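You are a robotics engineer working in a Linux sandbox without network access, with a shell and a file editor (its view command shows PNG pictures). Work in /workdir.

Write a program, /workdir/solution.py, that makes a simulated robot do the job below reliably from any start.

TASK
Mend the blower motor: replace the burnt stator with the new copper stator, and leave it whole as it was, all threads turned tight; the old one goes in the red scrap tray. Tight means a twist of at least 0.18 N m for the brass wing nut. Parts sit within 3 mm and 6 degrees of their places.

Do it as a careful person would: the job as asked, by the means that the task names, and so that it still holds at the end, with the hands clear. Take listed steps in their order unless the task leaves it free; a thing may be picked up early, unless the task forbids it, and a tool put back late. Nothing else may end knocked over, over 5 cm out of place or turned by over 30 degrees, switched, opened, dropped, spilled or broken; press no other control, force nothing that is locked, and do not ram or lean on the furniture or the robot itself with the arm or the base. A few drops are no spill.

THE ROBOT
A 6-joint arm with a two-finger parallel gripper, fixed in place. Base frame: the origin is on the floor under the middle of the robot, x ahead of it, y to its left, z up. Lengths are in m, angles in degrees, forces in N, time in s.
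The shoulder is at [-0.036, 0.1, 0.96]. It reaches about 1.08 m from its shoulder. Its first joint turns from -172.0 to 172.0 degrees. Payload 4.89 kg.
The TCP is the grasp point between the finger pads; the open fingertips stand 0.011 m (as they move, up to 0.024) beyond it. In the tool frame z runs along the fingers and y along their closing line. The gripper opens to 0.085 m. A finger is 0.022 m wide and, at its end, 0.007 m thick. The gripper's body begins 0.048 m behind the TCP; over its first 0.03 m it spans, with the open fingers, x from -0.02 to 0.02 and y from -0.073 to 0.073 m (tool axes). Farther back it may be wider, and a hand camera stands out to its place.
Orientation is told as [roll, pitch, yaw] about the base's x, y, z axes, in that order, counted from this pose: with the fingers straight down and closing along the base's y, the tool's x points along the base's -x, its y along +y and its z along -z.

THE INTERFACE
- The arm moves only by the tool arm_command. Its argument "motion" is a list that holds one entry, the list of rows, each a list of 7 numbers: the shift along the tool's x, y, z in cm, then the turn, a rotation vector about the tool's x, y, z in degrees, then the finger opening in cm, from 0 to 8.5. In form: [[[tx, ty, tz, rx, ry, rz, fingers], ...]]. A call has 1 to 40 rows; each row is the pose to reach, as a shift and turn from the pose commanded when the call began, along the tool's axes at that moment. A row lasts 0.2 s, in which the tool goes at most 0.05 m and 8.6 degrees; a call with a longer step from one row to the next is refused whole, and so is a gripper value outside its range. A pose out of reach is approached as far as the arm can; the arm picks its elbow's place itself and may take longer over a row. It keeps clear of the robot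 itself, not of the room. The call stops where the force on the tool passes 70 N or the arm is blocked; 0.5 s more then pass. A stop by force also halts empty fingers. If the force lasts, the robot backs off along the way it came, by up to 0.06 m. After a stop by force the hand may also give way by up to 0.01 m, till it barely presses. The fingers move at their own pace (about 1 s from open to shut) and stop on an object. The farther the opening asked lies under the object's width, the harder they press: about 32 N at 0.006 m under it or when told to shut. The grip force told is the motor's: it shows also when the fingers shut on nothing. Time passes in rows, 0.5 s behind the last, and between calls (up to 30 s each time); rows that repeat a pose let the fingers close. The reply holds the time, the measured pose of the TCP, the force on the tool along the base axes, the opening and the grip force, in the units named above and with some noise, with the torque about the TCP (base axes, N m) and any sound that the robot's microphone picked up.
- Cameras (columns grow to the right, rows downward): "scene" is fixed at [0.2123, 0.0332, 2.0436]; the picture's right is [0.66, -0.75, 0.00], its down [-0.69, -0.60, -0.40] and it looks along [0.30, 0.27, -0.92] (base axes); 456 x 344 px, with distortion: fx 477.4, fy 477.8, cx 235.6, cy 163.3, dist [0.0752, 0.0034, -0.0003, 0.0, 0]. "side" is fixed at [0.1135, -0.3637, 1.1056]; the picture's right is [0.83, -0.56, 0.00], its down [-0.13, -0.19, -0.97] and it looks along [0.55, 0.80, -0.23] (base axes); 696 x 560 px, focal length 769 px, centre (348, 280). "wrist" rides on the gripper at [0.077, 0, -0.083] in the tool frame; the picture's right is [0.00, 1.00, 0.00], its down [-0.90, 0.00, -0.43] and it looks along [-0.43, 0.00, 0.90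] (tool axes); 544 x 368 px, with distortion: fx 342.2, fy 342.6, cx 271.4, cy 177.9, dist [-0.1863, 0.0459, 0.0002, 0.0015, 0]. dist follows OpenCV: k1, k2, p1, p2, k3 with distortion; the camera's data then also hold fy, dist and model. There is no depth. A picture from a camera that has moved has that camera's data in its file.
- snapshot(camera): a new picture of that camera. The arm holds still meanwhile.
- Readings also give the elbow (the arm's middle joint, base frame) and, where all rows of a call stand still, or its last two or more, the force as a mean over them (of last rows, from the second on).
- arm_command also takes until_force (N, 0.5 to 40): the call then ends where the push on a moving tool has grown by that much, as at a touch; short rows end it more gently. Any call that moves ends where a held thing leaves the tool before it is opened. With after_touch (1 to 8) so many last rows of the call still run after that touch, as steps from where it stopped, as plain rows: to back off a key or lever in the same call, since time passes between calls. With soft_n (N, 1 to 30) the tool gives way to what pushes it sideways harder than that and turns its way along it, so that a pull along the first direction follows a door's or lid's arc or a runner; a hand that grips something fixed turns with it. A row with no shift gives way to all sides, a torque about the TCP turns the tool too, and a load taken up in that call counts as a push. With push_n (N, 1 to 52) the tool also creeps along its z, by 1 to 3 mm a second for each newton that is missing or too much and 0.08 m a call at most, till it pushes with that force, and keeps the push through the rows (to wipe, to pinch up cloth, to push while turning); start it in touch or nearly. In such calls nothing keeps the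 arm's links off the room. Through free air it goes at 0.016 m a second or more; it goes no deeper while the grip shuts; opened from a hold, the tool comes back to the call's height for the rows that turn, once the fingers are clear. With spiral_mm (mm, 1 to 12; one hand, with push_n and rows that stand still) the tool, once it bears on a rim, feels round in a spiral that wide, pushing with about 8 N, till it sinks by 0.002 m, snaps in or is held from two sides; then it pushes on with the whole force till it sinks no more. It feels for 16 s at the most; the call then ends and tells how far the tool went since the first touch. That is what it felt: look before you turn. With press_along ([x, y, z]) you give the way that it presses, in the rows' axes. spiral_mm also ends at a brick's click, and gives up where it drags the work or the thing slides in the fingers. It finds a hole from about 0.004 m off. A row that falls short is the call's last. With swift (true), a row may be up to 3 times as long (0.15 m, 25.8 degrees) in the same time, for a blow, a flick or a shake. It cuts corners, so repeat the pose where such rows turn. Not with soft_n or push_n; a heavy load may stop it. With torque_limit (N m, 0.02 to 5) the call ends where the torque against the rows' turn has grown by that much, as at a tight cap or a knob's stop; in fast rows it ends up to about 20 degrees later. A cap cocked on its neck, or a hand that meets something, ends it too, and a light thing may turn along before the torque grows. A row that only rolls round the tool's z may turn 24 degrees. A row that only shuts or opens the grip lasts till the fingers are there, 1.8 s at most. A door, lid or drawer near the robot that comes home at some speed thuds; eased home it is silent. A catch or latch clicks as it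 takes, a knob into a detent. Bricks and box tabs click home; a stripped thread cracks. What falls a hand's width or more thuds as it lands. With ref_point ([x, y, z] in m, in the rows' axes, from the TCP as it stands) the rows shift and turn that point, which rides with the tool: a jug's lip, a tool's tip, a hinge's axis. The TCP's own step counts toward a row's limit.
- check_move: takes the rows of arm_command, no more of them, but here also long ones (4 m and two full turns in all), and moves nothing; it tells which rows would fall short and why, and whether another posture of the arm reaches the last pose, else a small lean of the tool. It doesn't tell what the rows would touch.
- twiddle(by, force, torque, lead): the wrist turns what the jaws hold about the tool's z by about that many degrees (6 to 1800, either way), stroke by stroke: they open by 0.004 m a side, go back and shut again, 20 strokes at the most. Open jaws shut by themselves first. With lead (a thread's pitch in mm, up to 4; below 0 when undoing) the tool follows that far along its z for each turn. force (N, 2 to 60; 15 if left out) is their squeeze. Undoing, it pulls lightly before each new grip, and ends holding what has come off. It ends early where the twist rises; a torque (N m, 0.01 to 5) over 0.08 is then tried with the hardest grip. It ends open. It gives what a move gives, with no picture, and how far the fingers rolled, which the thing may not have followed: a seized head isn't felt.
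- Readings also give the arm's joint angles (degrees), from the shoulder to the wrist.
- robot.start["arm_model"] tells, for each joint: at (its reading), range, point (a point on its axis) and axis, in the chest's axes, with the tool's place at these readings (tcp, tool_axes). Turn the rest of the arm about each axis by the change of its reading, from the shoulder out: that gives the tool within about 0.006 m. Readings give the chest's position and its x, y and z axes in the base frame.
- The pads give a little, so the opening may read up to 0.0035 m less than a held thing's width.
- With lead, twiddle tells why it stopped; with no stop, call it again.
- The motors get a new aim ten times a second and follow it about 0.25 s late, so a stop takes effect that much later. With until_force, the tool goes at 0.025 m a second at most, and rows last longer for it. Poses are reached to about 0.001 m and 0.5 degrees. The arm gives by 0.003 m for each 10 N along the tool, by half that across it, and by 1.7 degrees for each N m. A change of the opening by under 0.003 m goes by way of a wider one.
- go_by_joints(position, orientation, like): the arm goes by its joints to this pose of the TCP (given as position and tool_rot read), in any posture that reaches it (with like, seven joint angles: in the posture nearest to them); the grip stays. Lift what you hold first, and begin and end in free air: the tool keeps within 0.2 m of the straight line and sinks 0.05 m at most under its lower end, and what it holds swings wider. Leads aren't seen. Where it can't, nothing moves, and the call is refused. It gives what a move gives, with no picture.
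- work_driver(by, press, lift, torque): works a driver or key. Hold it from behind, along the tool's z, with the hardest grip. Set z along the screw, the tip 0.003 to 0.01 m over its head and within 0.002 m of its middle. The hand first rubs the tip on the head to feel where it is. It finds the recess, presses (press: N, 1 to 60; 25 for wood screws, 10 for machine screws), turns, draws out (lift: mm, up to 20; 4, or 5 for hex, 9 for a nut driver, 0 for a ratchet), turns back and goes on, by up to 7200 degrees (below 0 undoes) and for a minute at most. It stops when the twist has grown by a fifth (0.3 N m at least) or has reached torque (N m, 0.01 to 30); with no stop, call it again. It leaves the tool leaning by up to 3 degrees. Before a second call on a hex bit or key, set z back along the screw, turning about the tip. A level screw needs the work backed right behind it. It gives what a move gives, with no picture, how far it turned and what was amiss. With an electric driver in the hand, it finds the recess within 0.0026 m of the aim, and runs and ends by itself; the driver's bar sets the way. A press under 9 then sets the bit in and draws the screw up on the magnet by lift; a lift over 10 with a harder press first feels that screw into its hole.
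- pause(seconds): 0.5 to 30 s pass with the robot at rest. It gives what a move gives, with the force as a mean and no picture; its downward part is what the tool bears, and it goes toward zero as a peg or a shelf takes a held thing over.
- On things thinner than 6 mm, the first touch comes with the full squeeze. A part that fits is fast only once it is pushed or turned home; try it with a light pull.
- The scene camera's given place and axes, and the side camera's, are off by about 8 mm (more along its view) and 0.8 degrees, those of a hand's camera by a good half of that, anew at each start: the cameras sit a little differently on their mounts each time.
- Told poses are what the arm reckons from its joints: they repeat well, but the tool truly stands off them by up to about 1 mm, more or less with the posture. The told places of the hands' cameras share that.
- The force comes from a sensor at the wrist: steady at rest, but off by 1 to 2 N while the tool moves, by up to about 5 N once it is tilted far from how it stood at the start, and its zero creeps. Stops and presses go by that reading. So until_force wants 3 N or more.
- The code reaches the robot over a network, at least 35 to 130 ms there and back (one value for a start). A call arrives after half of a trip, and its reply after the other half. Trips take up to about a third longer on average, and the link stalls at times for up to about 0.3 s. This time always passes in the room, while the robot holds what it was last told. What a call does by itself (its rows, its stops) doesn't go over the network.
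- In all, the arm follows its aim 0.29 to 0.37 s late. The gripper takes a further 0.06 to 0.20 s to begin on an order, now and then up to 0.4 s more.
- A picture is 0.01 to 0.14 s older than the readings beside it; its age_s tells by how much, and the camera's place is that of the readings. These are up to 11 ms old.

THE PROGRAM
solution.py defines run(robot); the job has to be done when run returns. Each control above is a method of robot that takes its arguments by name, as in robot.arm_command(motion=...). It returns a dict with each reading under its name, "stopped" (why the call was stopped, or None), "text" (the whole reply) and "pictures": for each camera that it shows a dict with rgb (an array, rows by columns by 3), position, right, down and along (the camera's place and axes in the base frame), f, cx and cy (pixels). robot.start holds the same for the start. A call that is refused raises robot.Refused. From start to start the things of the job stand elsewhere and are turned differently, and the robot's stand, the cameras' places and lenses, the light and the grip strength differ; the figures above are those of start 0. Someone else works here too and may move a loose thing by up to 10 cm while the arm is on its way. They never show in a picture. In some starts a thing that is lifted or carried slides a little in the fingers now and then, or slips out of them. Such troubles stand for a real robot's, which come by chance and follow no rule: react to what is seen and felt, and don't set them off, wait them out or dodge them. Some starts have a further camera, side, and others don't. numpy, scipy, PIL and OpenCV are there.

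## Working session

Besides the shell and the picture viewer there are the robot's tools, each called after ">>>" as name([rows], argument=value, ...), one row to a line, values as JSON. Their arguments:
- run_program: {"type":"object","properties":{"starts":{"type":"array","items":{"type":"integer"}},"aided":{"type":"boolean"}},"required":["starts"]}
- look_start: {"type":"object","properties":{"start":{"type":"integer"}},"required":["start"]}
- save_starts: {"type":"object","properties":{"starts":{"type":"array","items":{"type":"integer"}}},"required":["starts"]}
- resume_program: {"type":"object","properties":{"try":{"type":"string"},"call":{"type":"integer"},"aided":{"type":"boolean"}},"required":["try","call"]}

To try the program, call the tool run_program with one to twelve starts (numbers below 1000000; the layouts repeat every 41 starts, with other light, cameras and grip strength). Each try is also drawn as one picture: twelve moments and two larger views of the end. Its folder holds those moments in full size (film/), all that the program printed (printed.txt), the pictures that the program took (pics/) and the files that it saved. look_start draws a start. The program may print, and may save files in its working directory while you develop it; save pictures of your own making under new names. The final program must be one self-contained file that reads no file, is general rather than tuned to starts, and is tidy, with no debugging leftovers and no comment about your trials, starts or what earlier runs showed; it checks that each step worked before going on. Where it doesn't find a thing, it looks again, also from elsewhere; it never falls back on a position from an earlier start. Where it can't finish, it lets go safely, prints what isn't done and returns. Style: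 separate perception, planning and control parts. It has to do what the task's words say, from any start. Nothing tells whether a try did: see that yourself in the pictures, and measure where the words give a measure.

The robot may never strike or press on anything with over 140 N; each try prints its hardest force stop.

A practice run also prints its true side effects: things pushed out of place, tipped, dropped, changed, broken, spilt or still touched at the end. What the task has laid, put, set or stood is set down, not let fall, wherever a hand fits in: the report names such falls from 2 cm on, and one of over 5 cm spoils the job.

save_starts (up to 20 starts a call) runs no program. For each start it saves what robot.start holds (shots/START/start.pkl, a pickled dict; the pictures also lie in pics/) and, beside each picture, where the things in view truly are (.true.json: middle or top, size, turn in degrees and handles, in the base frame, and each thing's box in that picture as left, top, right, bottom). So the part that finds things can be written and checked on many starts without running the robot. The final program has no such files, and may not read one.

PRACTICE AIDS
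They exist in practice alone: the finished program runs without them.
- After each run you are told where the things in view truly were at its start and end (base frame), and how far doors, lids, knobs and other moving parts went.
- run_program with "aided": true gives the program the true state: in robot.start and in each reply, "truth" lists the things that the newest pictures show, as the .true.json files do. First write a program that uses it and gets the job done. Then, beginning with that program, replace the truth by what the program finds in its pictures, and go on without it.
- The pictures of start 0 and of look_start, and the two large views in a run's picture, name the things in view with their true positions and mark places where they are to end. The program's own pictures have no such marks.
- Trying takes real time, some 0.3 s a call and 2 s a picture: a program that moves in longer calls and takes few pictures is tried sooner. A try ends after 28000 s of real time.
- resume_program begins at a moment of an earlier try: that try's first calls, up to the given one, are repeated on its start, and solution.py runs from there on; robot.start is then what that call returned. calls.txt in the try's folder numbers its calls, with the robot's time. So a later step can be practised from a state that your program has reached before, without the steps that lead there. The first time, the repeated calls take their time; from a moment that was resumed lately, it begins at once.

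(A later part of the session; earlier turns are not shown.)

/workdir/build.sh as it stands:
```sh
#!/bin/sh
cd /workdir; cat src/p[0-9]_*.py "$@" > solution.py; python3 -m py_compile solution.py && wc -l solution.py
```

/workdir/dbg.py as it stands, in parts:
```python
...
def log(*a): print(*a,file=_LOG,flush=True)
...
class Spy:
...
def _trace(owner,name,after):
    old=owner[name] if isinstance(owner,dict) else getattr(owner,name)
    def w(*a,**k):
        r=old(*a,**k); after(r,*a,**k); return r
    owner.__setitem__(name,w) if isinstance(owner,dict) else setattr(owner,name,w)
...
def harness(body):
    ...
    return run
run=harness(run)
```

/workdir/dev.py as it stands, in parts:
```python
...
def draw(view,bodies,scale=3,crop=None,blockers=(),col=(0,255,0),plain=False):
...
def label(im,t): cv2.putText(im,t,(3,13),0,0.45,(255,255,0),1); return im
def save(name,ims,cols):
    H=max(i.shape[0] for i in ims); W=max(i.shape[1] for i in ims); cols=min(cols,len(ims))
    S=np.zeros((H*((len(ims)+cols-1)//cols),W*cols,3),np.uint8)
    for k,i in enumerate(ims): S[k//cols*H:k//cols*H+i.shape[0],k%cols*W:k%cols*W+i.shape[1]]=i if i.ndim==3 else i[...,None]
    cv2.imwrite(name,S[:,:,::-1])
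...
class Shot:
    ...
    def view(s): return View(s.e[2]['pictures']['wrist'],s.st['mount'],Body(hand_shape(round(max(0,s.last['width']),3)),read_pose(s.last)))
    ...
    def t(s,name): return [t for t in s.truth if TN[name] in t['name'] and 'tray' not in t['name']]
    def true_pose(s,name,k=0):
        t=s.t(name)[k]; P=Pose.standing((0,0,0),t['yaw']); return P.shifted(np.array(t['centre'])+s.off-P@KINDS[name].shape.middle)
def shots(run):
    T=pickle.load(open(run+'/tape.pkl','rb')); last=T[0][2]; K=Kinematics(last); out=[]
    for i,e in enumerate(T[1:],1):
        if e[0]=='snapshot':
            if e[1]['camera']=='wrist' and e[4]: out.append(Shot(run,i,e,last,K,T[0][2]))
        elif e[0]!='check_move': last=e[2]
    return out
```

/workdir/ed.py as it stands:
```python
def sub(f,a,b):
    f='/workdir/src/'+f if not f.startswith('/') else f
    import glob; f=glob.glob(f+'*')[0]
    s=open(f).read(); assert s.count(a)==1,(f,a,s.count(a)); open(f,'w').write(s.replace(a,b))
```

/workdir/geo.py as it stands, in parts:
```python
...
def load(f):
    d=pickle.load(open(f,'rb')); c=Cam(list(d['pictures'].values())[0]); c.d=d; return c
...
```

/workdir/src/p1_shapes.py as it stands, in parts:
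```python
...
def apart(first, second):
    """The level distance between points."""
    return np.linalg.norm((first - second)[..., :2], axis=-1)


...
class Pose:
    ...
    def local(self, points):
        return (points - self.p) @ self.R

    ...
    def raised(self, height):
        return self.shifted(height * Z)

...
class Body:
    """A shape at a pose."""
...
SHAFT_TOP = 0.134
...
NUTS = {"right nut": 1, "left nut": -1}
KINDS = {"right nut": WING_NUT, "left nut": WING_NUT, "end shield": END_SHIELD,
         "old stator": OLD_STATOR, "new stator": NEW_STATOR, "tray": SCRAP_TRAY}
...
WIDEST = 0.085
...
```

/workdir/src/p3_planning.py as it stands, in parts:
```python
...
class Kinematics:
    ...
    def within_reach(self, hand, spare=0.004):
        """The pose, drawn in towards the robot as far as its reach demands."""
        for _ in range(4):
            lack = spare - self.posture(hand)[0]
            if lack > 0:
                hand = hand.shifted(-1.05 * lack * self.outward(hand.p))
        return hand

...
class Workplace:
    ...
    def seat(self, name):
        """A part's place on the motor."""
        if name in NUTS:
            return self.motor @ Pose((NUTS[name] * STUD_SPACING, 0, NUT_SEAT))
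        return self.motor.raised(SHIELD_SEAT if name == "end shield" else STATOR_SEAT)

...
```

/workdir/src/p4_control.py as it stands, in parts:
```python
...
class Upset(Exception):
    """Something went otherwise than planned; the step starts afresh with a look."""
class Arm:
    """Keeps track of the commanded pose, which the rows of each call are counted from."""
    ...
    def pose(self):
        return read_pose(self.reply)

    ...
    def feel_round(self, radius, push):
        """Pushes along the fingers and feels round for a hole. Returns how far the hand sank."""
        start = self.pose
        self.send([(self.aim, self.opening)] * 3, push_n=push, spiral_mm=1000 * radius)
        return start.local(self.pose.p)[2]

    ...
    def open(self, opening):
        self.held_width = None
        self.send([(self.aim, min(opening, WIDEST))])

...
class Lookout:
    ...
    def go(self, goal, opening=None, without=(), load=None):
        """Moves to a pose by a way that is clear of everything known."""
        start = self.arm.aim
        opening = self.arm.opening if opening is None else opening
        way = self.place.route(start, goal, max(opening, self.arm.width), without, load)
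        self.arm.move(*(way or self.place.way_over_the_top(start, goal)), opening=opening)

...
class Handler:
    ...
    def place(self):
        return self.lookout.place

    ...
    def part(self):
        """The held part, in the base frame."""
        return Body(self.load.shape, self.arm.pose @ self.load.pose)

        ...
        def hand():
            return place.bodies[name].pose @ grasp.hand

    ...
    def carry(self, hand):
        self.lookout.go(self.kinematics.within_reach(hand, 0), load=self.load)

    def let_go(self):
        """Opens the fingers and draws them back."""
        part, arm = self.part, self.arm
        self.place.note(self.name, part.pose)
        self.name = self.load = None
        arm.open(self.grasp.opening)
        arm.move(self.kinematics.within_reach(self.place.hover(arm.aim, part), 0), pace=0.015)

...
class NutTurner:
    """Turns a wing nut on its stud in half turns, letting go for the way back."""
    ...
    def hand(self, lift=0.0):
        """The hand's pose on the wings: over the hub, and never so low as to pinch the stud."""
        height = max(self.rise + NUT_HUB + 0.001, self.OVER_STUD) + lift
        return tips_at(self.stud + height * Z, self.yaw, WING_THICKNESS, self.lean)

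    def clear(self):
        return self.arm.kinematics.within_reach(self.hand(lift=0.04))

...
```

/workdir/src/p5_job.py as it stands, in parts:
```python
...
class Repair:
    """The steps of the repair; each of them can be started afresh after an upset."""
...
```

```bash
cd /workdir
python3 - <<'E'
from ed import sub
sub('p4','EXACT = 0.0004','EXACT = 0.0006')
sub('p4','errors = np.array([0.001, 0.0002, 0.0007, 0,','errors = np.array([0.001, 0.0002, 0.0012, 0,')
sub('p4','''            goal = hand.raised(max(0.0, place.level + SHAFT_TOP - part.bottom) + 0.006)''','''            goal = hand.raised(max(0.004, place.level + OVER_SHAFT - part.bottom))''')
sub('p3','''TRAVEL_HEIGHT = 0.046
''','''TRAVEL_HEIGHT = 0.046
OVER_SHAFT = SHAFT_TOP + 0.01
''')
sub('p5','''self.place.level + SHAFT_TOP + 0.006 - seat.p[2]''','''self.place.level + OVER_SHAFT - seat.p[2]''')
sub('p5','''            if arm.pose.p[2] < height + 0.004:
                return handler.let_go()
            if arm.feel_round(0.003, 8) < 0.0015:
                break
        raise Upset("the part does not go down to its seat")
''','''            if arm.pose.p[2] < height + 0.002 or arm.feel_round(0.003, 8) < 0.0015:
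                break
        if arm.pose.p[2] > height + 0.008:
            raise Upset("the part does not go down to its seat")
        handler.let_go()
''')
sub('p5','''            if arm.pose.p[2] > goal.p[2] + 0.002:
                arm.feel_round(0.004, 6)
        if arm.pose.p[2] > goal.p[2] + 0.002:
''','''            if arm.pose.p[2] > goal.p[2] + 0.003:
                arm.feel_round(0.004, 6)
        if arm.pose.p[2] > goal.p[2] + 0.0055:
''')
sub('p4','''    def carry(self, hand):
        self.lookout.go(self.kinematics.within_reach(hand, 0), load=self.load)
''','''    def carry(self, hand):
        """Takes the part to a pose; it rises before it crosses, so as to be high over flat bench."""
        aim, goal = self.arm.aim, self.kinematics.within_reach(hand, 0)
        if goal.p[2] > aim.p[2] + 0.01:
            self.lookout.go(self.kinematics.within_reach(aim.raised(goal.p[2] - aim.p[2])), load=self.load)
        self.lookout.go(goal, load=self.load)
''')
E
cat > exG.py <<'E'


import random as _rnd
GREM=dict(p=0.75,most=2,lift=0.25,kinds=None)
def gremlin(spy):
    R=_rnd.Random(int(abs(spy.start['pictures']['wrist']['rgb'][::7,::7].astype(int).sum()))+GREM.get('seed',0))
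    count={}; plan={}
    def after_take(r,s,name,grasp):
        key=(name,step[0]); plan.clear()
        if (not GREM['kinds'] or any(k in name for k in GREM['kinds'])) and count.get(key,0)<GREM['most'] and R.random()<GREM['p']:
            plan.update(key=key,at='lift' if R.random()<GREM['lift'] else 'carry',skip=R.random()<0.6)
    _trace(Handler,'take',after_take)
    step=['']; old=Repair.persist
    def persist(s,title,f): step[0]=title; return old(s,title,f)
    Repair.persist=persist
    send=Arm.send
    def gsend(arm,rows,**limits):
        f=_sys._getframe(1); names=[]
        while f: names.append(f.f_code.co_name); f=f.f_back
        if plan and arm.held_width and plan['at'] in names and len(rows)>3:
            vertical=apart(rows[0][0].p,rows[-1][0].p)<0.01
            if plan['at']=='carry' and vertical and plan['skip']: return send(arm,rows,**limits)
            k=R.randrange(1,len(rows)-1); w=arm.held_width; arm.held_width=None
            count[plan['key']]=count.get(plan['key'],0)+1
            cut=rows[:k]+[(p,min(WIDEST,w+0.01)) for p,_ in rows[k:k+2]]
            p=rows[k][0].p; M=Spy.lookout.place.motor
            log('DROP',Spy.n,Spy.handler.name,plan['at'],'at',M.local((rows[k][0]@Spy.handler.load.pose).p).round(3)); plan.clear()
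            send(arm,cut); raise Upset('dropped')
        return send(arm,rows,**limits)
    Arm.send=gsend
def body(spy):
    gremlin(spy)
    NutTurner.NEARLY_SEATED=0.0036
    Repair.tighten_nuts=lambda s:None
    import builtins; globals()['print']=lambda *a,**k: builtins.print(*a,**k) if not str(a[0]).endswith('again') else None
    _run0(spy)
run=harness(body)
E
sed -i 's/^run=harness(run)/_run0=run; run=harness(run)/' dbg.py && ./build.sh dbg.py exG.py
```

```text
2084 solution.py
```

>>> run_program(starts=[0,5,25,27,28,1,2,3,4,7,8,9], aided=true)

```text
start 0: the program ran to its end; ended at 538 s after 204 calls; force stops 0; side effects: none; picture: runs/027_start0/film.png
truly, at the start (base frame, m): new copper stator middle [0.73, 0.301, 0.754], turned -39.0 degrees; motor rotor middle [0.68, 0.43, 0.818], turned -90.0 degrees; motor end shield middle [0.68, 0.43, 0.821], turned -90.0 degrees; brass wing nut middle [0.68, 0.477, 0.837], turned -90.0 degrees; brass wing nut middle [0.68, 0.383, 0.837], turned -90.0 degrees; burnt stator middle [0.68, 0.43, 0.797], turned -90.0 degrees; motor scrap top [0.59, 0.155, 0.739], turned -94.0 degrees
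truly, at the end (base frame, m): new copper stator middle [0.73, 0.301, 0.754], turned -39.0 degrees; motor rotor middle [0.679, 0.43, 0.818], turned -90.0 degrees; white thrust collar middle [0.68, 0.431, 0.813], turned -90.0 degrees; motor end shield middle [0.658, 0.436, 0.845], turned -96.0 degrees; brass wing nut middle [0.671, 0.567, 0.743], turned -90.0 degrees; brass wing nut middle [0.583, 0.383, 0.743], turned -90.0 degrees; burnt stator middle [0.68, 0.43, 0.797], turned -90.0 degrees; motor scrap top [0.59, 0.155, 0.739], turned -94.0 degrees; blower motor leaflet middle [0.938, 0.429, 0.868], turned -92.0 degrees; red scrap tray middle [0.59, 0.155, 0.749], turned -94.0 degrees; rotor block middle [0.765, 0.595, 0.747], turned -90.0 degrees; green plug middle [0.677, -0.039, 0.741], turned -90.0 degrees
Stopping, as the same step goes wrong again and again. Not done: take the end shield off; put the old stator in the tray; fit the new stator; fit the end shield; screw the right nut on; screw the left nut on; tighten the nuts; check the finished work.
calls 204 t 537.6 cpu 86

start 5: the program ran to its end; ended at 287 s after 115 calls; force stops 0; side effects: none; picture: runs/027_start5/film.png
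truly, at the start (base frame, m): new copper stator middle [0.268, -0.771, 0.754], turned -176.0 degrees; motor rotor middle [0.38, -0.73, 0.818], turned 180.0 degrees; motor end shield middle [0.38, -0.73, 0.821], turned -180.0 degrees; brass wing nut middle [0.427, -0.73, 0.837], turned -180.0 degrees; brass wing nut middle [0.333, -0.73, 0.837], turned -180.0 degrees; burnt stator middle [0.38, -0.73, 0.797], turned -180.0 degrees; motor scrap top [0.14, -0.708, 0.739], turned -169.0 degrees
truly, at the end (base frame, m): new copper stator middle [0.268, -0.771, 0.754], turned -176.0 degrees; motor rotor middle [0.38, -0.73, 0.818], turned 180.0 degrees; motor end shield middle [0.38, -0.73, 0.821], turned -180.0 degrees; brass wing nut middle [0.427, -0.73, 0.837], turned 180.0 degrees; brass wing nut middle [0.322, -0.661, 0.742], turned 170.0 degrees; burnt stator middle [0.38, -0.73, 0.797], turned -180.0 degrees; motor scrap top [0.14, -0.708, 0.739], turned -169.0 degrees; red scrap tray middle [0.14, -0.708, 0.749], turned -169.0 degrees; blower motor leaflet middle [0.259, -0.934, 0.868], turned 177.0 degrees; rotor block middle [0.545, -0.815, 0.747], turned -180.0 degrees
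Stopping, as the same step goes wrong again and again. Not done: take the right nut off; take the left nut off; take the end shield off; put the old stator in the tray; fit the new stator; fit the end shield; screw the right nut on; screw the left nut on; tighten the nuts; check the finished work.
calls 115 t 286.6 cpu 14

start 25: the program ran to its end; ended at 641 s after 294 calls; force stops 0; side effects: none; picture: runs/027_start25/film.png
truly, at the start (base frame, m): new copper stator middle [0.738, 0.452, 0.754], turned -139.0 degrees; motor rotor middle [0.68, 0.58, 0.818], turned -90.0 degrees; motor end shield middle [0.68, 0.58, 0.821], turned -90.0 degrees; brass wing nut middle [0.68, 0.627, 0.837], turned -90.0 degrees; brass wing nut middle [0.68, 0.533, 0.837], turned -90.0 degrees; burnt stator middle [0.68, 0.58, 0.797], turned -90.0 degrees; motor scrap top [0.581, 0.307, 0.739], turned -115.0 degrees; green lead middle [0.58, 0.085, 0.738]; green plug middle [0.677, 0.111, 0.741], turned -90.0 degrees; green plug middle [0.677, 0.059, 0.741], turned -90.0 degrees; red lead middle [0.579, -0.055, 0.738]; red scrap tray middle [0.581, 0.307, 0.749], turned -115.0 degrees; red plug middle [0.677, -0.029, 0.741], turned -90.0 degrees; red plug middle [0.677, -0.081, 0.741], turned -90.0 degrees
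truly, at the end (base frame, m): new copper stator middle [0.738, 0.452, 0.754], turned -139.0 degrees; motor rotor middle [0.68, 0.584, 0.818], turned -92.0 degrees; white thrust collar middle [0.68, 0.583, 0.813], turned -91.0 degrees; motor end shield middle [0.546, 0.629, 0.755], turned -90.0 degrees; brass wing nut middle [0.614, 0.717, 0.743], turned 90.0 degrees; brass wing nut middle [0.554, 0.537, 0.743], turned 90.0 degrees; burnt stator middle [0.688, 0.526, 0.8], turned -34.0 degrees; motor scrap top [0.581, 0.307, 0.739], turned -115.0 degrees; blower motor leaflet middle [0.939, 0.554, 0.868], turned -89.0 degrees; rotor block middle [0.765, 0.745, 0.747], turned -90.0 degrees; red scrap tray middle [0.581, 0.307, 0.749], turned -115.0 degrees
Stopping, as the same step goes wrong again and again. Not done: put the old stator in the tray; fit the new stator; fit the end shield; screw the right nut on; screw the left nut on; tighten the nuts; check the finished work.
calls 294 t 640.8 cpu 26

start 27: the program ran to its end; ended at 861 s after 391 calls; force stops 0; side effects: none; picture: runs/027_start27/film.png
truly, at the start (base frame, m): new copper stator middle [0.645, 0.457, 0.754], turned 69.0 degrees; motor rotor middle [0.68, 0.58, 0.818], turned -90.0 degrees; motor end shield middle [0.68, 0.58, 0.821], turned -90.0 degrees; brass wing nut middle [0.68, 0.627, 0.837], turned -90.0 degrees; brass wing nut middle [0.68, 0.533, 0.837], turned -90.0 degrees; burnt stator middle [0.68, 0.58, 0.797], turned -90.0 degrees; motor scrap top [0.617, 0.283, 0.739], turned -88.0 degrees; red scrap tray middle [0.617, 0.283, 0.749], turned -88.0 degrees; green lead middle [0.58, 0.085, 0.738]
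truly, at the end (base frame, m): new copper stator middle [0.68, 0.58, 0.797], turned -43.0 degrees; motor rotor middle [0.68, 0.58, 0.818], turned -90.0 degrees; white thrust collar middle [0.68, 0.58, 0.812], turned -90.0 degrees; motor end shield middle [0.483, 0.747, 0.754], turned -112.0 degrees; brass wing nut middle [0.621, 0.701, 0.743], turned 92.0 degrees; brass wing nut middle [0.558, 0.537, 0.743], turned 90.0 degrees; burnt stator middle [0.61, 0.262, 0.758], turned 147.0 degrees; motor scrap top [0.6, 0.249, 0.739], turned -95.0 degrees; rotor block middle [0.765, 0.745, 0.747], turned -90.0 degrees
Stopping, as the same step goes wrong again and again. Not done: fit the end shield; screw the right nut on; screw the left nut on; tighten the nuts; check the finished work.
calls 391 t 860.8 cpu 86

start 28: the program ran to its end; ended at 544 s after 206 calls; force stops 0; side effects: motor shield is still touched; picture: runs/027_start28/film.png
truly, at the start (base frame, m): new copper stator middle [0.097, -0.583, 0.754], turned 15.0 degrees; motor rotor middle [0.29, -0.53, 0.818], turned -135.0 degrees; motor end shield middle [0.29, -0.53, 0.821], turned -135.0 degrees; brass wing nut middle [0.323, -0.497, 0.837], turned -135.0 degrees; brass wing nut middle [0.257, -0.564, 0.837], turned -135.0 degrees; burnt stator middle [0.29, -0.53, 0.797], turned -135.0 degrees; motor scrap top [0.148, -0.743, 0.739], turned 125.0 degrees; rotor block middle [0.467, -0.474, 0.747], turned -135.0 degrees
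truly, at the end (base frame, m): new copper stator middle [0.097, -0.583, 0.754], turned 15.0 degrees; motor rotor middle [0.29, -0.53, 0.818], turned -135.0 degrees; white thrust collar middle [0.29, -0.53, 0.812], turned -135.0 degrees; motor end shield middle [0.091, -0.169, 0.087], turned 129.0 degrees; brass wing nut middle [0.369, -0.431, 0.743], turned -135.0 degrees; brass wing nut middle [0.203, -0.514, 0.743], turned 44.0 degrees; burnt stator middle [0.29, -0.53, 0.797], turned -135.0 degrees; motor scrap top [0.148, -0.743, 0.739], turned 125.0 degrees; blower motor leaflet middle [0.497, -0.678, 0.868], turned -134.0 degrees; rotor block middle [0.467, -0.474, 0.747], turned -135.0 degrees; red scrap tray middle [0.148, -0.743, 0.749], turned 125.0 degrees
Stopping, as the same step goes wrong again and again. Not done: take the end shield off; put the old stator in the tray; fit the new stator; fit the end shield; screw the right nut on; screw the left nut on; tighten the nuts; check the finished work.
calls 206 t 544.5 cpu 63

start 1: the program ran to its end; ended at 251 s after 104 calls; force stops 0; side effects: none; picture: runs/027_start1/film.png
truly, at the start (base frame, m): new copper stator middle [0.784, 0.445, 0.754], turned -54.0 degrees; motor rotor middle [0.672, 0.502, 0.818], turned -45.0 degrees; motor end shield middle [0.672, 0.502, 0.821], turned -45.0 degrees; brass wing nut middle [0.638, 0.536, 0.837], turned -45.0 degrees; brass wing nut middle [0.705, 0.469, 0.837], turned -45.0 degrees; burnt stator middle [0.672, 0.502, 0.797], turned -45.0 degrees; motor scrap top [0.732, 0.281, 0.739], turned -59.0 degrees; red scrap tray middle [0.732, 0.281, 0.749], turned -59.0 degrees
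truly, at the end (base frame, m): new copper stator middle [0.784, 0.445, 0.754], turned -54.0 degrees; motor rotor middle [0.672, 0.502, 0.818], turned -45.0 degrees; motor end shield middle [0.672, 0.502, 0.822], turned -45.0 degrees; brass wing nut middle [0.638, 0.536, 0.837], turned -45.0 degrees; brass wing nut middle [0.584, 0.474, 0.741], turned 14.0 degrees; burnt stator middle [0.672, 0.502, 0.797], turned -45.0 degrees; motor scrap top [0.732, 0.281, 0.739], turned -59.0 degrees; rotor block middle [0.615, 0.679, 0.747], turned -45.0 degrees; red scrap tray middle [0.732, 0.281, 0.749], turned -59.0 degrees; blower motor leaflet middle [0.87, 0.659, 0.868], turned -46.0 degrees
Stopping, as the same step goes wrong again and again. Not done: take the right nut off; take the left nut off; take the end shield off; put the old stator in the tray; fit the new stator; fit the end shield; screw the right nut on; screw the left nut on; tighten the nuts; check the finished work.
calls 104 t 250.7 cpu 13

start 2: the program ran to its end; ended at 1035 s after 519 calls; force stops 0; side effects: none; picture: runs/027_start2/film.png
truly, at the start (base frame, m): new copper stator middle [0.596, 0.375, 0.754], turned -154.0 degrees; motor rotor middle [0.68, 0.53, 0.818], turned -90.0 degrees; motor end shield middle [0.68, 0.53, 0.821], turned -90.0 degrees; brass wing nut middle [0.68, 0.577, 0.837], turned -90.0 degrees; brass wing nut middle [0.68, 0.483, 0.837], turned -90.0 degrees; burnt stator middle [0.68, 0.53, 0.797], turned -90.0 degrees; motor scrap top [0.672, 0.239, 0.739], turned -89.0 degrees; red scrap tray middle [0.672, 0.239, 0.749], turned -89.0 degrees
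truly, at the end (base frame, m): new copper stator middle [0.68, 0.53, 0.797], turned 133.0 degrees; motor rotor middle [0.68, 0.53, 0.818], turned -78.0 degrees; motor end shield middle [0.68, 0.53, 0.821], turned -90.0 degrees; brass wing nut middle [0.696, 0.817, 0.741], turned -170.0 degrees; brass wing nut middle [0.68, 0.483, 0.841], turned 88.0 degrees; burnt stator middle [0.672, 0.241, 0.758], turned -120.0 degrees; motor scrap top [0.672, 0.239, 0.739], turned -89.0 degrees; blower motor leaflet middle [0.929, 0.533, 0.868], turned -88.0 degrees; rotor block middle [0.765, 0.695, 0.747], turned -90.0 degrees; red scrap tray middle [0.672, 0.239, 0.749], turned -89.0 degrees
Stopping, as the same step goes wrong again and again. Not done: screw the left nut on; tighten the nuts; check the finished work.
calls 519 t 1034.7 cpu 55

start 3: the program ran to its end; ended at 270 s after 103 calls; force stops 0; side effects: none; picture: runs/027_start3/film.png
truly, at the start (base frame, m): new copper stator middle [0.771, 0.366, 0.754], turned -65.0 degrees; motor rotor middle [0.73, 0.48, 0.818], turned -90.0 degrees; motor end shield middle [0.73, 0.48, 0.821], turned -90.0 degrees; brass wing nut middle [0.73, 0.527, 0.837], turned -90.0 degrees; brass wing nut middle [0.73, 0.433, 0.837], turned -90.0 degrees; burnt stator middle [0.73, 0.48, 0.797], turned -90.0 degrees; motor scrap top [0.695, 0.205, 0.739], turned -117.0 degrees
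truly, at the end (base frame, m): new copper stator middle [0.771, 0.366, 0.754], turned -65.0 degrees; motor rotor middle [0.73, 0.48, 0.818], turned -90.0 degrees; motor end shield middle [0.73, 0.48, 0.822], turned -90.0 degrees; brass wing nut middle [0.73, 0.527, 0.837], turned -90.0 degrees; brass wing nut middle [0.72, 0.39, 0.741], turned -171.0 degrees; burnt stator middle [0.73, 0.48, 0.797], turned -90.0 degrees; motor scrap top [0.695, 0.205, 0.739], turned -117.0 degrees; red scrap tray middle [0.695, 0.205, 0.749], turned -117.0 degrees; blower motor leaflet middle [0.969, 0.557, 0.868], turned -90.0 degrees; rotor block middle [0.815, 0.645, 0.747], turned -90.0 degrees; green plug middle [0.727, 0.011, 0.741], turned -90.0 degrees
Stopping, as the same step goes wrong again and again. Not done: take the right nut off; take the left nut off; take the end shield off; put the old stator in the tray; fit the new stator; fit the end shield; screw the right nut on; screw the left nut on; tighten the nuts; check the finished work.
calls 103 t 269.8 cpu 15

start 4: the program ran to its end; ended at 1062 s after 529 calls; force stops 0; side effects: none; picture: runs/027_start4/film.png
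truly, at the start (base frame, m): new copper stator middle [0.743, 0.347, 0.754], turned -145.0 degrees; motor rotor middle [0.68, 0.48, 0.818], turned -90.0 degrees; motor end shield middle [0.68, 0.48, 0.821], turned -90.0 degrees; brass wing nut middle [0.68, 0.527, 0.837], turned -90.0 degrees; brass wing nut middle [0.68, 0.433, 0.837], turned -90.0 degrees; burnt stator middle [0.68, 0.48, 0.797], turned -90.0 degrees; motor scrap top [0.623, 0.196, 0.739], turned -88.0 degrees; red scrap tray middle [0.623, 0.196, 0.749], turned -88.0 degrees
truly, at the end (base frame, m): new copper stator middle [0.68, 0.48, 0.797], turned 0.0 degrees; motor rotor middle [0.68, 0.48, 0.818], turned -90.0 degrees; motor end shield middle [0.68, 0.48, 0.821], turned -90.0 degrees; brass wing nut middle [0.659, 0.632, 0.741], turned 105.0 degrees; brass wing nut middle [0.68, 0.433, 0.841], turned 85.0 degrees; burnt stator middle [0.623, 0.157, 0.758], turned 99.0 degrees; motor scrap top [0.622, 0.156, 0.739], turned -93.0 degrees; blower motor leaflet middle [0.936, 0.55, 0.868], turned -88.0 degrees; rotor block middle [0.765, 0.645, 0.747], turned -90.0 degrees; red scrap tray middle [0.622, 0.156, 0.749], turned -93.0 degrees
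Stopping, as the same step goes wrong again and again. Not done: screw the left nut on; tighten the nuts; check the finished work.
calls 529 t 1062.1 cpu 66

start 7: the program ran to its end; ended at 380 s after 146 calls; force stops 0; side effects: none; picture: runs/027_start7/film.png
truly, at the start (base frame, m): new copper stator middle [0.902, -0.04, 0.754], turned 106.0 degrees; motor rotor middle [0.83, 0.08, 0.818], turned -90.0 degrees; motor end shield middle [0.83, 0.08, 0.821], turned -90.0 degrees; brass wing nut middle [0.83, 0.127, 0.837], turned -90.0 degrees; brass wing nut middle [0.83, 0.033, 0.837], turned -90.0 degrees; burnt stator middle [0.83, 0.08, 0.797], turned -90.0 degrees; motor scrap top [0.751, -0.181, 0.739], turned -79.0 degrees; red scrap tray middle [0.751, -0.181, 0.749], turned -79.0 degrees
truly, at the end (base frame, m): new copper stator middle [0.902, -0.04, 0.754], turned 106.0 degrees; motor rotor middle [0.83, 0.08, 0.818], turned -90.0 degrees; motor end shield middle [0.83, 0.08, 0.821], turned -90.0 degrees; brass wing nut middle [0.8, 0.176, 0.741], turned -28.0 degrees; brass wing nut middle [0.705, 0.035, 0.743], turned -90.0 degrees; burnt stator middle [0.83, 0.08, 0.797], turned -90.0 degrees; motor scrap top [0.751, -0.181, 0.739], turned -79.0 degrees; rotor block middle [0.915, 0.245, 0.747], turned -90.0 degrees; blower motor leaflet middle [1.085, 0.047, 0.868], turned -91.0 degrees; red scrap tray middle [0.751, -0.181, 0.749], turned -79.0 degrees
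Stopping, as the same step goes wrong again and again. Not done: take the left nut off; take the end shield off; put the old stator in the tray; fit the new stator; fit the end shield; screw the right nut on; screw the left nut on; tighten the nuts; check the finished work.
calls 146 t 380.1 cpu 15

start 8: the program ran to its end; ended at 782 s after 337 calls; force stops 0; side effects: motor nut on the floor; picture: runs/027_start8/film.png
truly, at the start (base frame, m): new copper stator middle [0.638, 0.517, 0.754], turned -153.0 degrees; motor rotor middle [0.68, 0.63, 0.818], turned -90.0 degrees; motor end shield middle [0.68, 0.63, 0.821], turned -90.0 degrees; brass wing nut middle [0.68, 0.677, 0.837], turned -90.0 degrees; brass wing nut middle [0.68, 0.583, 0.837], turned -90.0 degrees; burnt stator middle [0.68, 0.63, 0.797], turned -90.0 degrees; motor scrap top [0.605, 0.345, 0.739], turned -89.0 degrees
truly, at the end (base frame, m): new copper stator middle [0.68, 0.63, 0.797], turned -42.0 degrees; motor rotor middle [0.68, 0.63, 0.818], turned -89.0 degrees; white thrust collar middle [0.68, 0.63, 0.812], turned -101.0 degrees; motor end shield middle [0.587, 0.558, 0.754], turned 39.0 degrees; brass wing nut middle [0.558, 0.671, 0.743], turned 90.0 degrees; brass wing nut middle [0.457, 0.064, 0.006], turned -59.0 degrees; burnt stator middle [0.607, 0.346, 0.758], turned 44.0 degrees; motor scrap top [0.605, 0.345, 0.739], turned -89.0 degrees; blower motor leaflet middle [0.941, 0.617, 0.868], turned -89.0 degrees; rotor block middle [0.765, 0.795, 0.747], turned -90.0 degrees; red scrap tray middle [0.605, 0.345, 0.749], turned -89.0 degrees
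Stopping, as the same step goes wrong again and again. Not done: fit the end shield; screw the right nut on; screw the left nut on; tighten the nuts; check the finished work.
calls 337 t 781.6 cpu 69

start 9: the program ran to its end; ended at 925 s after 390 calls; force stops 0; side effects: motor shield on the floor; picture: runs/027_start9/film.png
truly, at the start (base frame, m): new copper stator middle [0.776, 0.473, 0.754], turned -109.0 degrees; motor rotor middle [0.68, 0.48, 0.818], turned -90.0 degrees; motor end shield middle [0.68, 0.48, 0.821], turned -90.0 degrees; brass wing nut middle [0.68, 0.527, 0.837], turned -90.0 degrees; brass wing nut middle [0.68, 0.433, 0.837], turned -90.0 degrees; burnt stator middle [0.68, 0.48, 0.797], turned -90.0 degrees; motor scrap top [0.609, 0.188, 0.739], turned -84.0 degrees; green lead middle [0.58, -0.015, 0.738]; red lead middle [0.579, -0.155, 0.738]; green plug middle [0.677, -0.041, 0.741], turned -90.0 degrees; red plug middle [0.677, -0.129, 0.741], turned -90.0 degrees; green plug middle [0.677, 0.011, 0.741], turned -90.0 degrees; red plug middle [0.677, -0.181, 0.741], turned -90.0 degrees; red scrap tray middle [0.609, 0.188, 0.749], turned -84.0 degrees
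truly, at the end (base frame, m): new copper stator middle [0.68, 0.48, 0.797], turned 1.0 degrees; motor rotor middle [0.68, 0.48, 0.818], turned -76.0 degrees; white thrust collar middle [0.68, 0.48, 0.812], turned -78.0 degrees; motor end shield middle [-0.045, 0.64, 0.02], turned -99.0 degrees; brass wing nut middle [0.671, 0.63, 0.743], turned -89.0 degrees; brass wing nut middle [0.598, 0.431, 0.743], turned -89.0 degrees; burnt stator middle [0.611, 0.044, 0.758], turned -144.0 degrees; motor scrap top [0.609, 0.043, 0.739], turned -106.0 degrees; blower motor leaflet middle [0.954, 0.402, 0.868], turned -90.0 degrees; rotor block middle [0.765, 0.645, 0.747], turned -90.0 degrees
Stopping, as the same step goes wrong again and again. Not done: fit the end shield; screw the right nut on; screw the left nut on; tighten the nuts; check the finished work.
calls 390 t 924.6 cpu 100
```

```bash
cd /workdir && cat > drops.py <<'E'
exec(open('dev.py').read())
import re
def drops(run):
    L=open(run+'/log.txt').read(); S=shots(run); out=[]
    for m in re.finditer(r'^DROP (\d+) (.*?) (lift|carry) at \[(.*?)\]',L,re.M):
        n=int(m[1]); name=m[2]; at=np.array(m[4].split(),float); res=None
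        for s in S:
            if s.i>n and s.t(name):
                M=Pose(*s.st['motor']); ts=s.t(name)
                if 'nut' in name:
                    other=s.st['bodies'].get([k for k in NUTS if k!=name][0])
                    ts=[t for t in ts if other is None or apart(np.array(t['centre']),other[0])>0.012]
                    if not ts: continue
                res=(M.local(np.array(ts[0]['centre'])).round(3),ts[0].get('tilt')); break
        out.append((n,name,m[3],at,res,s.i))
    return out
if __name__=='__main__':
  rows=[]
  for run in sorted(glob.glob('runs/%s_*'%sys.argv[1])):
    for n,name,how,at,res,i in drops(run): rows.append((name.split()[-1],run.split('start')[1],n,how[0],(at*1000).astype(int).tolist(),res and ((res[0]*1000).astype(int).tolist(),res[1])))
  for r in sorted(rows): print(*r)
E
python3 drops.py 027
```

```text
nut 0 55 c [49, -113, 55] ([47, -97, 9], 0)
nut 0 102 c [-141, -10, 46] ([-137, -8, 9], 0)
nut 1 56 c [43, -47, 124] ([-42, -82, 6], 90)
nut 2 59 c [44, -122, 46] ([42, -117, 8], 0)
nut 2 110 c [-129, -11, 59] ([-124, -11, 8], 0)
nut 2 315 c [46, -42, 119] ([77, -69, 8], 0)
nut 2 332 c [79, -70, 119] ([49, -159, 8], 0)
nut 2 382 c [-83, -5, 119] ([-289, 17, 6], 90)
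nut 25 58 l [47, 0, 122] ([47, 0, 108], 0)
nut 27 59 c [45, -61, 85] ([45, -51, 17], 0)
nut 27 123 c [-129, -66, 53] ([-121, -59, 9], 0)
nut 28 60 c [49, -91, 67] ([50, -73, 8], 0)
nut 28 105 c [-134, -18, 59] ([-126, -14, 8], 0)
nut 3 55 c [44, -61, 85] ([90, -11, 6], 90)
nut 4 102 c [-119, -7, 85] ([-112, -7, 8], 0)
nut 4 422 c [-47, 0, 119] ([-152, -21, 6], 90)
nut 4 455 l [48, 0, 112] ([-152, -21, 6], 90)
nut 5 59 c [50, -90, 67] ([57, -69, 6], 90)
nut 7 98 c [-98, -2, 111] ([-96, -30, 6], 121)
nut 9 55 c [49, -99, 74] ([48, -82, 9], 0)
nut 9 101 l [-47, 0, 114] ([-48, 0, 108], 0)
shield 0 116 c [-11, -35, 144] ([-6, -21, 111], 45)
shield 2 254 c [-44, -149, 81] ([-60, -148, 20], 0)
shield 2 272 c [-58, -149, 81] ([-61, -148, 20], 0)
shield 25 132 c [-47, -136, 46] ([-49, -134, 21], 0)
shield 27 136 l [0, 0, 133] ([0, 0, 103], 0)
shield 27 167 c [-24, -66, 144] ([-67, -180, 20], 180)
shield 27 361 l [-141, -212, 79] ([-167, -193, 20], 180)
shield 28 133 c [-12, -35, 144] ([-6, -21, 111], 45)
shield 28 192 c [-19, -54, 126] ([-114, -396, -648], 42)
shield 4 116 c [-28, -93, 109] ([-27, -148, 20], 0)
shield 4 303 l [-27, -148, 11] ([-27, -148, 20], 0)
shield 4 329 l [-94, -137, 44] ([-95, -137, 20], 0)
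shield 8 115 c [-88, -89, 110] ([-96, -102, 20], 0)
shield 8 271 c [0, 0, 144] ([72, -92, 19], 180)
shield 9 149 c [-38, -131, 58] ([-37, -116, 21], 0)
shield 9 293 l [-37, -116, 21] ([-36, -115, 21], 0)
shield 9 312 c [-13, -41, 144] ([-163, -725, -714], 0)
stator 2 153 l [0, 0, 118] ([-2, 1, 62], 0)
stator 2 196 c [154, -85, 81] ([166, -62, 19], 0)
stator 2 214 c [0, 0, 144] ([-200, -81, 19], 0)
stator 25 150 c [70, -24, 144] ([54, 8, 67], 34)
stator 25 190 l [49, 4, 54] ([56, 5, 67], 31)
stator 27 199 c [235, -48, 88] ([163, -109, 20], 180)
stator 27 219 l [163, -109, 35] ([164, -109, 20], 180)
stator 27 264 c [80, -22, 144] ([238, -25, 28], 162)
stator 4 134 c [271, -52, 59] ([342, -45, 34], 154)
stator 4 203 c [316, -53, 50] ([334, -62, 23], 180)
stator 4 247 l [133, 63, 40] ([129, 73, 19], 0)
stator 4 265 c [65, 37, 144] ([284, 171, 19], 0)
stator 8 133 c [129, -33, 144] ([147, 12, 37], 90)
stator 8 195 c [13, -5, 144] ([55, 7, 65], 35)
stator 8 211 l [50, 4, 58] ([55, 7, 65], 35)
stator 9 168 c [203, -50, 106] ([222, -48, 20], 0)
stator 9 220 c [2, 34, 144] ([-6, 139, 20], 0)
stator 9 255 l [-160, -78, 40] ([-161, -77, 20], 0)
```

```bash
cd /workdir && for s in 1 3 5 7 2 4; do echo == $s; grep -v '^  ' runs/027_start$s/log.txt | tac | awk '/^DROP/{print; exit} {print}' | tac | cut -c1-150 | head -9; done
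```

```text
== 1
DROP 56 right nut carry at [ 0.043 -0.047  0.124]
UPSET 57 dropped
FIND left nut ov 0.79 ed 0.55 err [-0.1 -0.3  0.6] tilt 88/90 dyaw -1.7;
IDENT 65 left nut ov 0.82 ed 0.58 err [0.1 0.1 0.5] tilt 89/90 dyaw -0.2
UPSET 65 there is no way to grasp the right nut
IDENT 71 left nut ov 0.81 ed 0.59 err [0.  0.  0.6] tilt 89/90 dyaw -0.2
UPSET 71 there is no way to grasp the right nut
IDENT 77 left nut ov 0.82 ed 0.63 err [0.2 0.  0.5] tilt 89/90 dyaw -0.2
UPSET 77 there is no way to grasp the right nut
== 3
DROP 55 right nut carry at [ 0.044 -0.061  0.085]
UPSET 56 dropped
FIND left nut ov 0.66 ed 0.57 err [-4.  -1.1  9.4] tilt 91/90 dyaw -16.2; ov 0.38 ed 0.31 err [ 89.1  93.7 -93.2] tilt 0/0 dyaw 75.2;
IDENT 64 left nut ov 0.69 ed 0.44 err [ 0.1 -1.7  0.3] tilt 119/90 dyaw 6.6
IDENT 64 left nut ov 0.72 ed 0.52 err [ 0.5 -0.7  0.3] tilt 89/90 dyaw 2.7
UPSET 64 there is no way to grasp the right nut
IDENT 70 left nut ov 0.79 ed 0.58 err [ 0.7 -0.5  1. ] tilt 89/90 dyaw 2.1
UPSET 70 there is no way to grasp the right nut
IDENT 76 left nut ov 0.80 ed 0.59 err [ 0.6 -0.6  0.9] tilt 89/90 dyaw 2.5
== 5
DROP 59 right nut carry at [ 0.05  -0.09   0.067]
UPSET 60 dropped
FIND left nut ov 0.81 ed 0.76 err [ 0.8 -0.3  1. ] tilt 89/90 dyaw -1.8; ov 0.33 ed 0.35 err [ 92.7 -81.4 -91.5] tilt 60/0 dyaw 14.1;
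IDENT 68 left nut ov 0.82 ed 0.61 err [ 0.8 -0.   0.9] tilt 87/90 dyaw -1.9
JUDGE 70 left nut ov 0.84 ed 0.69 err [ 1.1 -0.2  0.9] tilt 87/90 dyaw -1.6
JUDGE 73 left nut ov 0.89 ed 0.66 err [ 1.1 -0.1  0.9] tilt 87/90 dyaw -1.7
UPSET 76 the fingers missed the right nut
IDENT 82 left nut ov 0.74 ed 0.49 err [ 1.5 -0.4 -2.9] tilt 91/90 dyaw -4.8
UPSET 82 there is no way to grasp the right nut
== 7
DROP 98 left nut carry at [-0.098 -0.002  0.111]
UPSET 99 dropped
FIND left nut ov 0.82 ed 0.64 err [ 0.1  0.5 -0.2] tilt 119/121 dyaw -2.2;
IDENT 107 left nut ov 0.87 ed 0.57 err [ 0.4  0.1 -0.6] tilt 121/121 dyaw 0.2
UPSET 107 there is no way to grasp the left nut
IDENT 113 left nut ov 0.88 ed 0.57 err [ 0.3 -0.1 -0.3] tilt 120/121 dyaw -0.2
UPSET 113 there is no way to grasp the left nut
IDENT 119 left nut ov 0.88 ed 0.58 err [ 0.2  0.1 -0.6] tilt 120/121 dyaw -0.0
UPSET 119 there is no way to grasp the left nut
== 2
DROP 382 left nut carry at [-0.083 -0.005  0.119]
UPSET 383 dropped
FIND left nut ov 0.78 ed 0.61 err [-0.9 -0.4  0.1] tilt 89/90 dyaw 3.3; ov 0.54 ed 0.71 err [ 53.8 -14.9 -98.4] tilt 149/0 dyaw 2.8;
IDENT 391 left nut ov 0.44 ed 0.32 err [-10.   -5.2   7.7] tilt 90/90 dyaw -30.2
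IDENT 391 left nut ov 0.44 ed 0.31 err [-10.4  -5.6   8.4] tilt 90/90 dyaw -30.8
IDENT 395 left nut ov 0.00 ed 0.09 err [  60.4  -14.  -117.9] tilt 0/0 dyaw 58.9
IDENT 395 left nut ov 0.00 ed 0.01 err [  72.2   -4.7 -147.3] tilt 0/0 dyaw -43.3
FIND left nut ov 0.69 ed 0.65 err [-3.8 -2.9  4.8] tilt 0/0 dyaw -0.8; ov 0.36 ed 0.29 err [  62.4 -151.6    3.3] tilt 58/90 dyaw -72.4;
IDENT 401 left nut ov 0.65 ed 0.73 err [-0.9 -1.5 -0.5] tilt 0/0 dyaw 0.5
== 4
DROP 455 left nut lift at [0.048 0.    0.112]
UPSET 456 dropped
FIND left nut ov 0.71 ed 0.73 err [ 2.4  1.9 -3.8] tilt 0/0 dyaw -0.5; ov 0.33 ed 0.33 err [102.3 -14.6   4. ] tilt 58/90 dyaw 13.7;
IDENT 464 left nut ov 0.51 ed 0.78 err [0.3 0.1 0.5] tilt 0/0 dyaw 0.1
JUDGE 466 left nut ov 0.77 ed 0.77 err [ 0.1 -0.1  0.5] tilt 0/0 dyaw -0.2
JUDGE 469 left nut ov 0.79 ed 0.80 err [ 0.2 -0.   0.5] tilt 0/0 dyaw -0.3
TOOK left nut lean 0 in part 0 w 0.0032/0.0032
UPSET 475 the part is caught
IDENT 481 left nut ov 0.66 ed 0.77 err [0.2 0.2 0.2] tilt 0/0 dyaw 0.0
```

```bash
cd /workdir && grep -A14 'IDENT 68' runs/027_start5/log.txt | cut -c1-170; cat > t28.py <<'E'
exec(open('dev.py').read())
def show(specs,out='v/a.png',cols=3,crop=110,scale=2):
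    ims=[]
    for run,i,name in specs:
        s=[s for s in shots(run) if s.i>=i][0]; v=s.view(); W=s.place()
        b=W.bodies.get(name) or Body(KINDS[name].shape,s.true_pose(name))
        ims.append(label(draw(v,[b],scale,crop,plain=True),s.id+' '+s.tag[-12:]))
    save(out,ims,cols)
if __name__=='__main__':
  show([('runs/027_start5',i,'right nut') for i in (68,70,73,80)]+[('runs/027_start7',107,'left nut'),('runs/027_start3',70,'right nut')])
E
python3 t28.py
```

```text
IDENT 68 left nut ov 0.82 ed 0.61 err [ 0.8 -0.   0.9] tilt 87/90 dyaw -1.9
  69 t184 go.move.gsend 26  0.3201 -0.6536 0.8018 | 4.8 -2.7 -93.1 F 0.5 0.3 0.4 Tz 0.05 w 0.0426 0.1  
  70 snap wrist pick_anyhow.pick.confirm
JUDGE 70 left nut ov 0.84 ed 0.69 err [ 1.1 -0.2  0.9] tilt 87/90 dyaw -1.6
  71 t185 pick.move.gsend 1  0.3201 -0.6536 0.8019 | 4.8 -2.7 -93.1 F 0.2 0.3 0.5 Tz 0.05 w 0.0426 0.0  
  72 t188 pick.feel.gsend 10 until=4 0.3233 -0.655 0.7633 | 4.8 -2.7 -93.1 F 0.4 0.2 0.0 Tz 0.02 w 0.0426 0.0  
  73 snap wrist pick_anyhow.pick.confirm
JUDGE 73 left nut ov 0.89 ed 0.66 err [ 1.1 -0.1  0.9] tilt 87/90 dyaw -1.7
  74 t189 pick.move.gsend 2  0.3233 -0.655 0.7634 | 4.8 -2.7 -93.1 F 0.4 0.1 -0.1 Tz 0.02 w 0.0426 0.1  
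  75 t191 grip.open.gsend 1  0.3237 -0.6554 0.7653 | 4.7 -2.8 -93.1 F 0.74 0.59 2.0 Tz -0.01 w 0.0205 3.6  
  76 t192 take.open.gsend 1  0.3235 -0.6554 0.7639 | 4.7 -2.8 -93.1 F 0.58 0.56 0.99 Tz -0.01 w 0.0426 0.1  
UPSET 76 the fingers missed the right nut
  77 t193 recover.open.gsend 1  0.3235 -0.6554 0.7639 | 4.7 -2.8 -93.1 F 0.53 0.46 0.47 Tz 0.0 w 0.0505 0.0  
  78 t197 recover.feel.gsend 12 until=20 0.3196 -0.6526 0.8133 | 4.8 -2.8 -93.1 F 0.6 0.8 -0.4 Tz 0.01 w 0.0505 0.0  
  79 t199 go.move.gsend 9  0.3242 -0.6594 0.8208 | -0.2 -0.1 -53.1 F 0.1 0.7 -0.2 Tz 0.0 w 0.0851 0.0  
```

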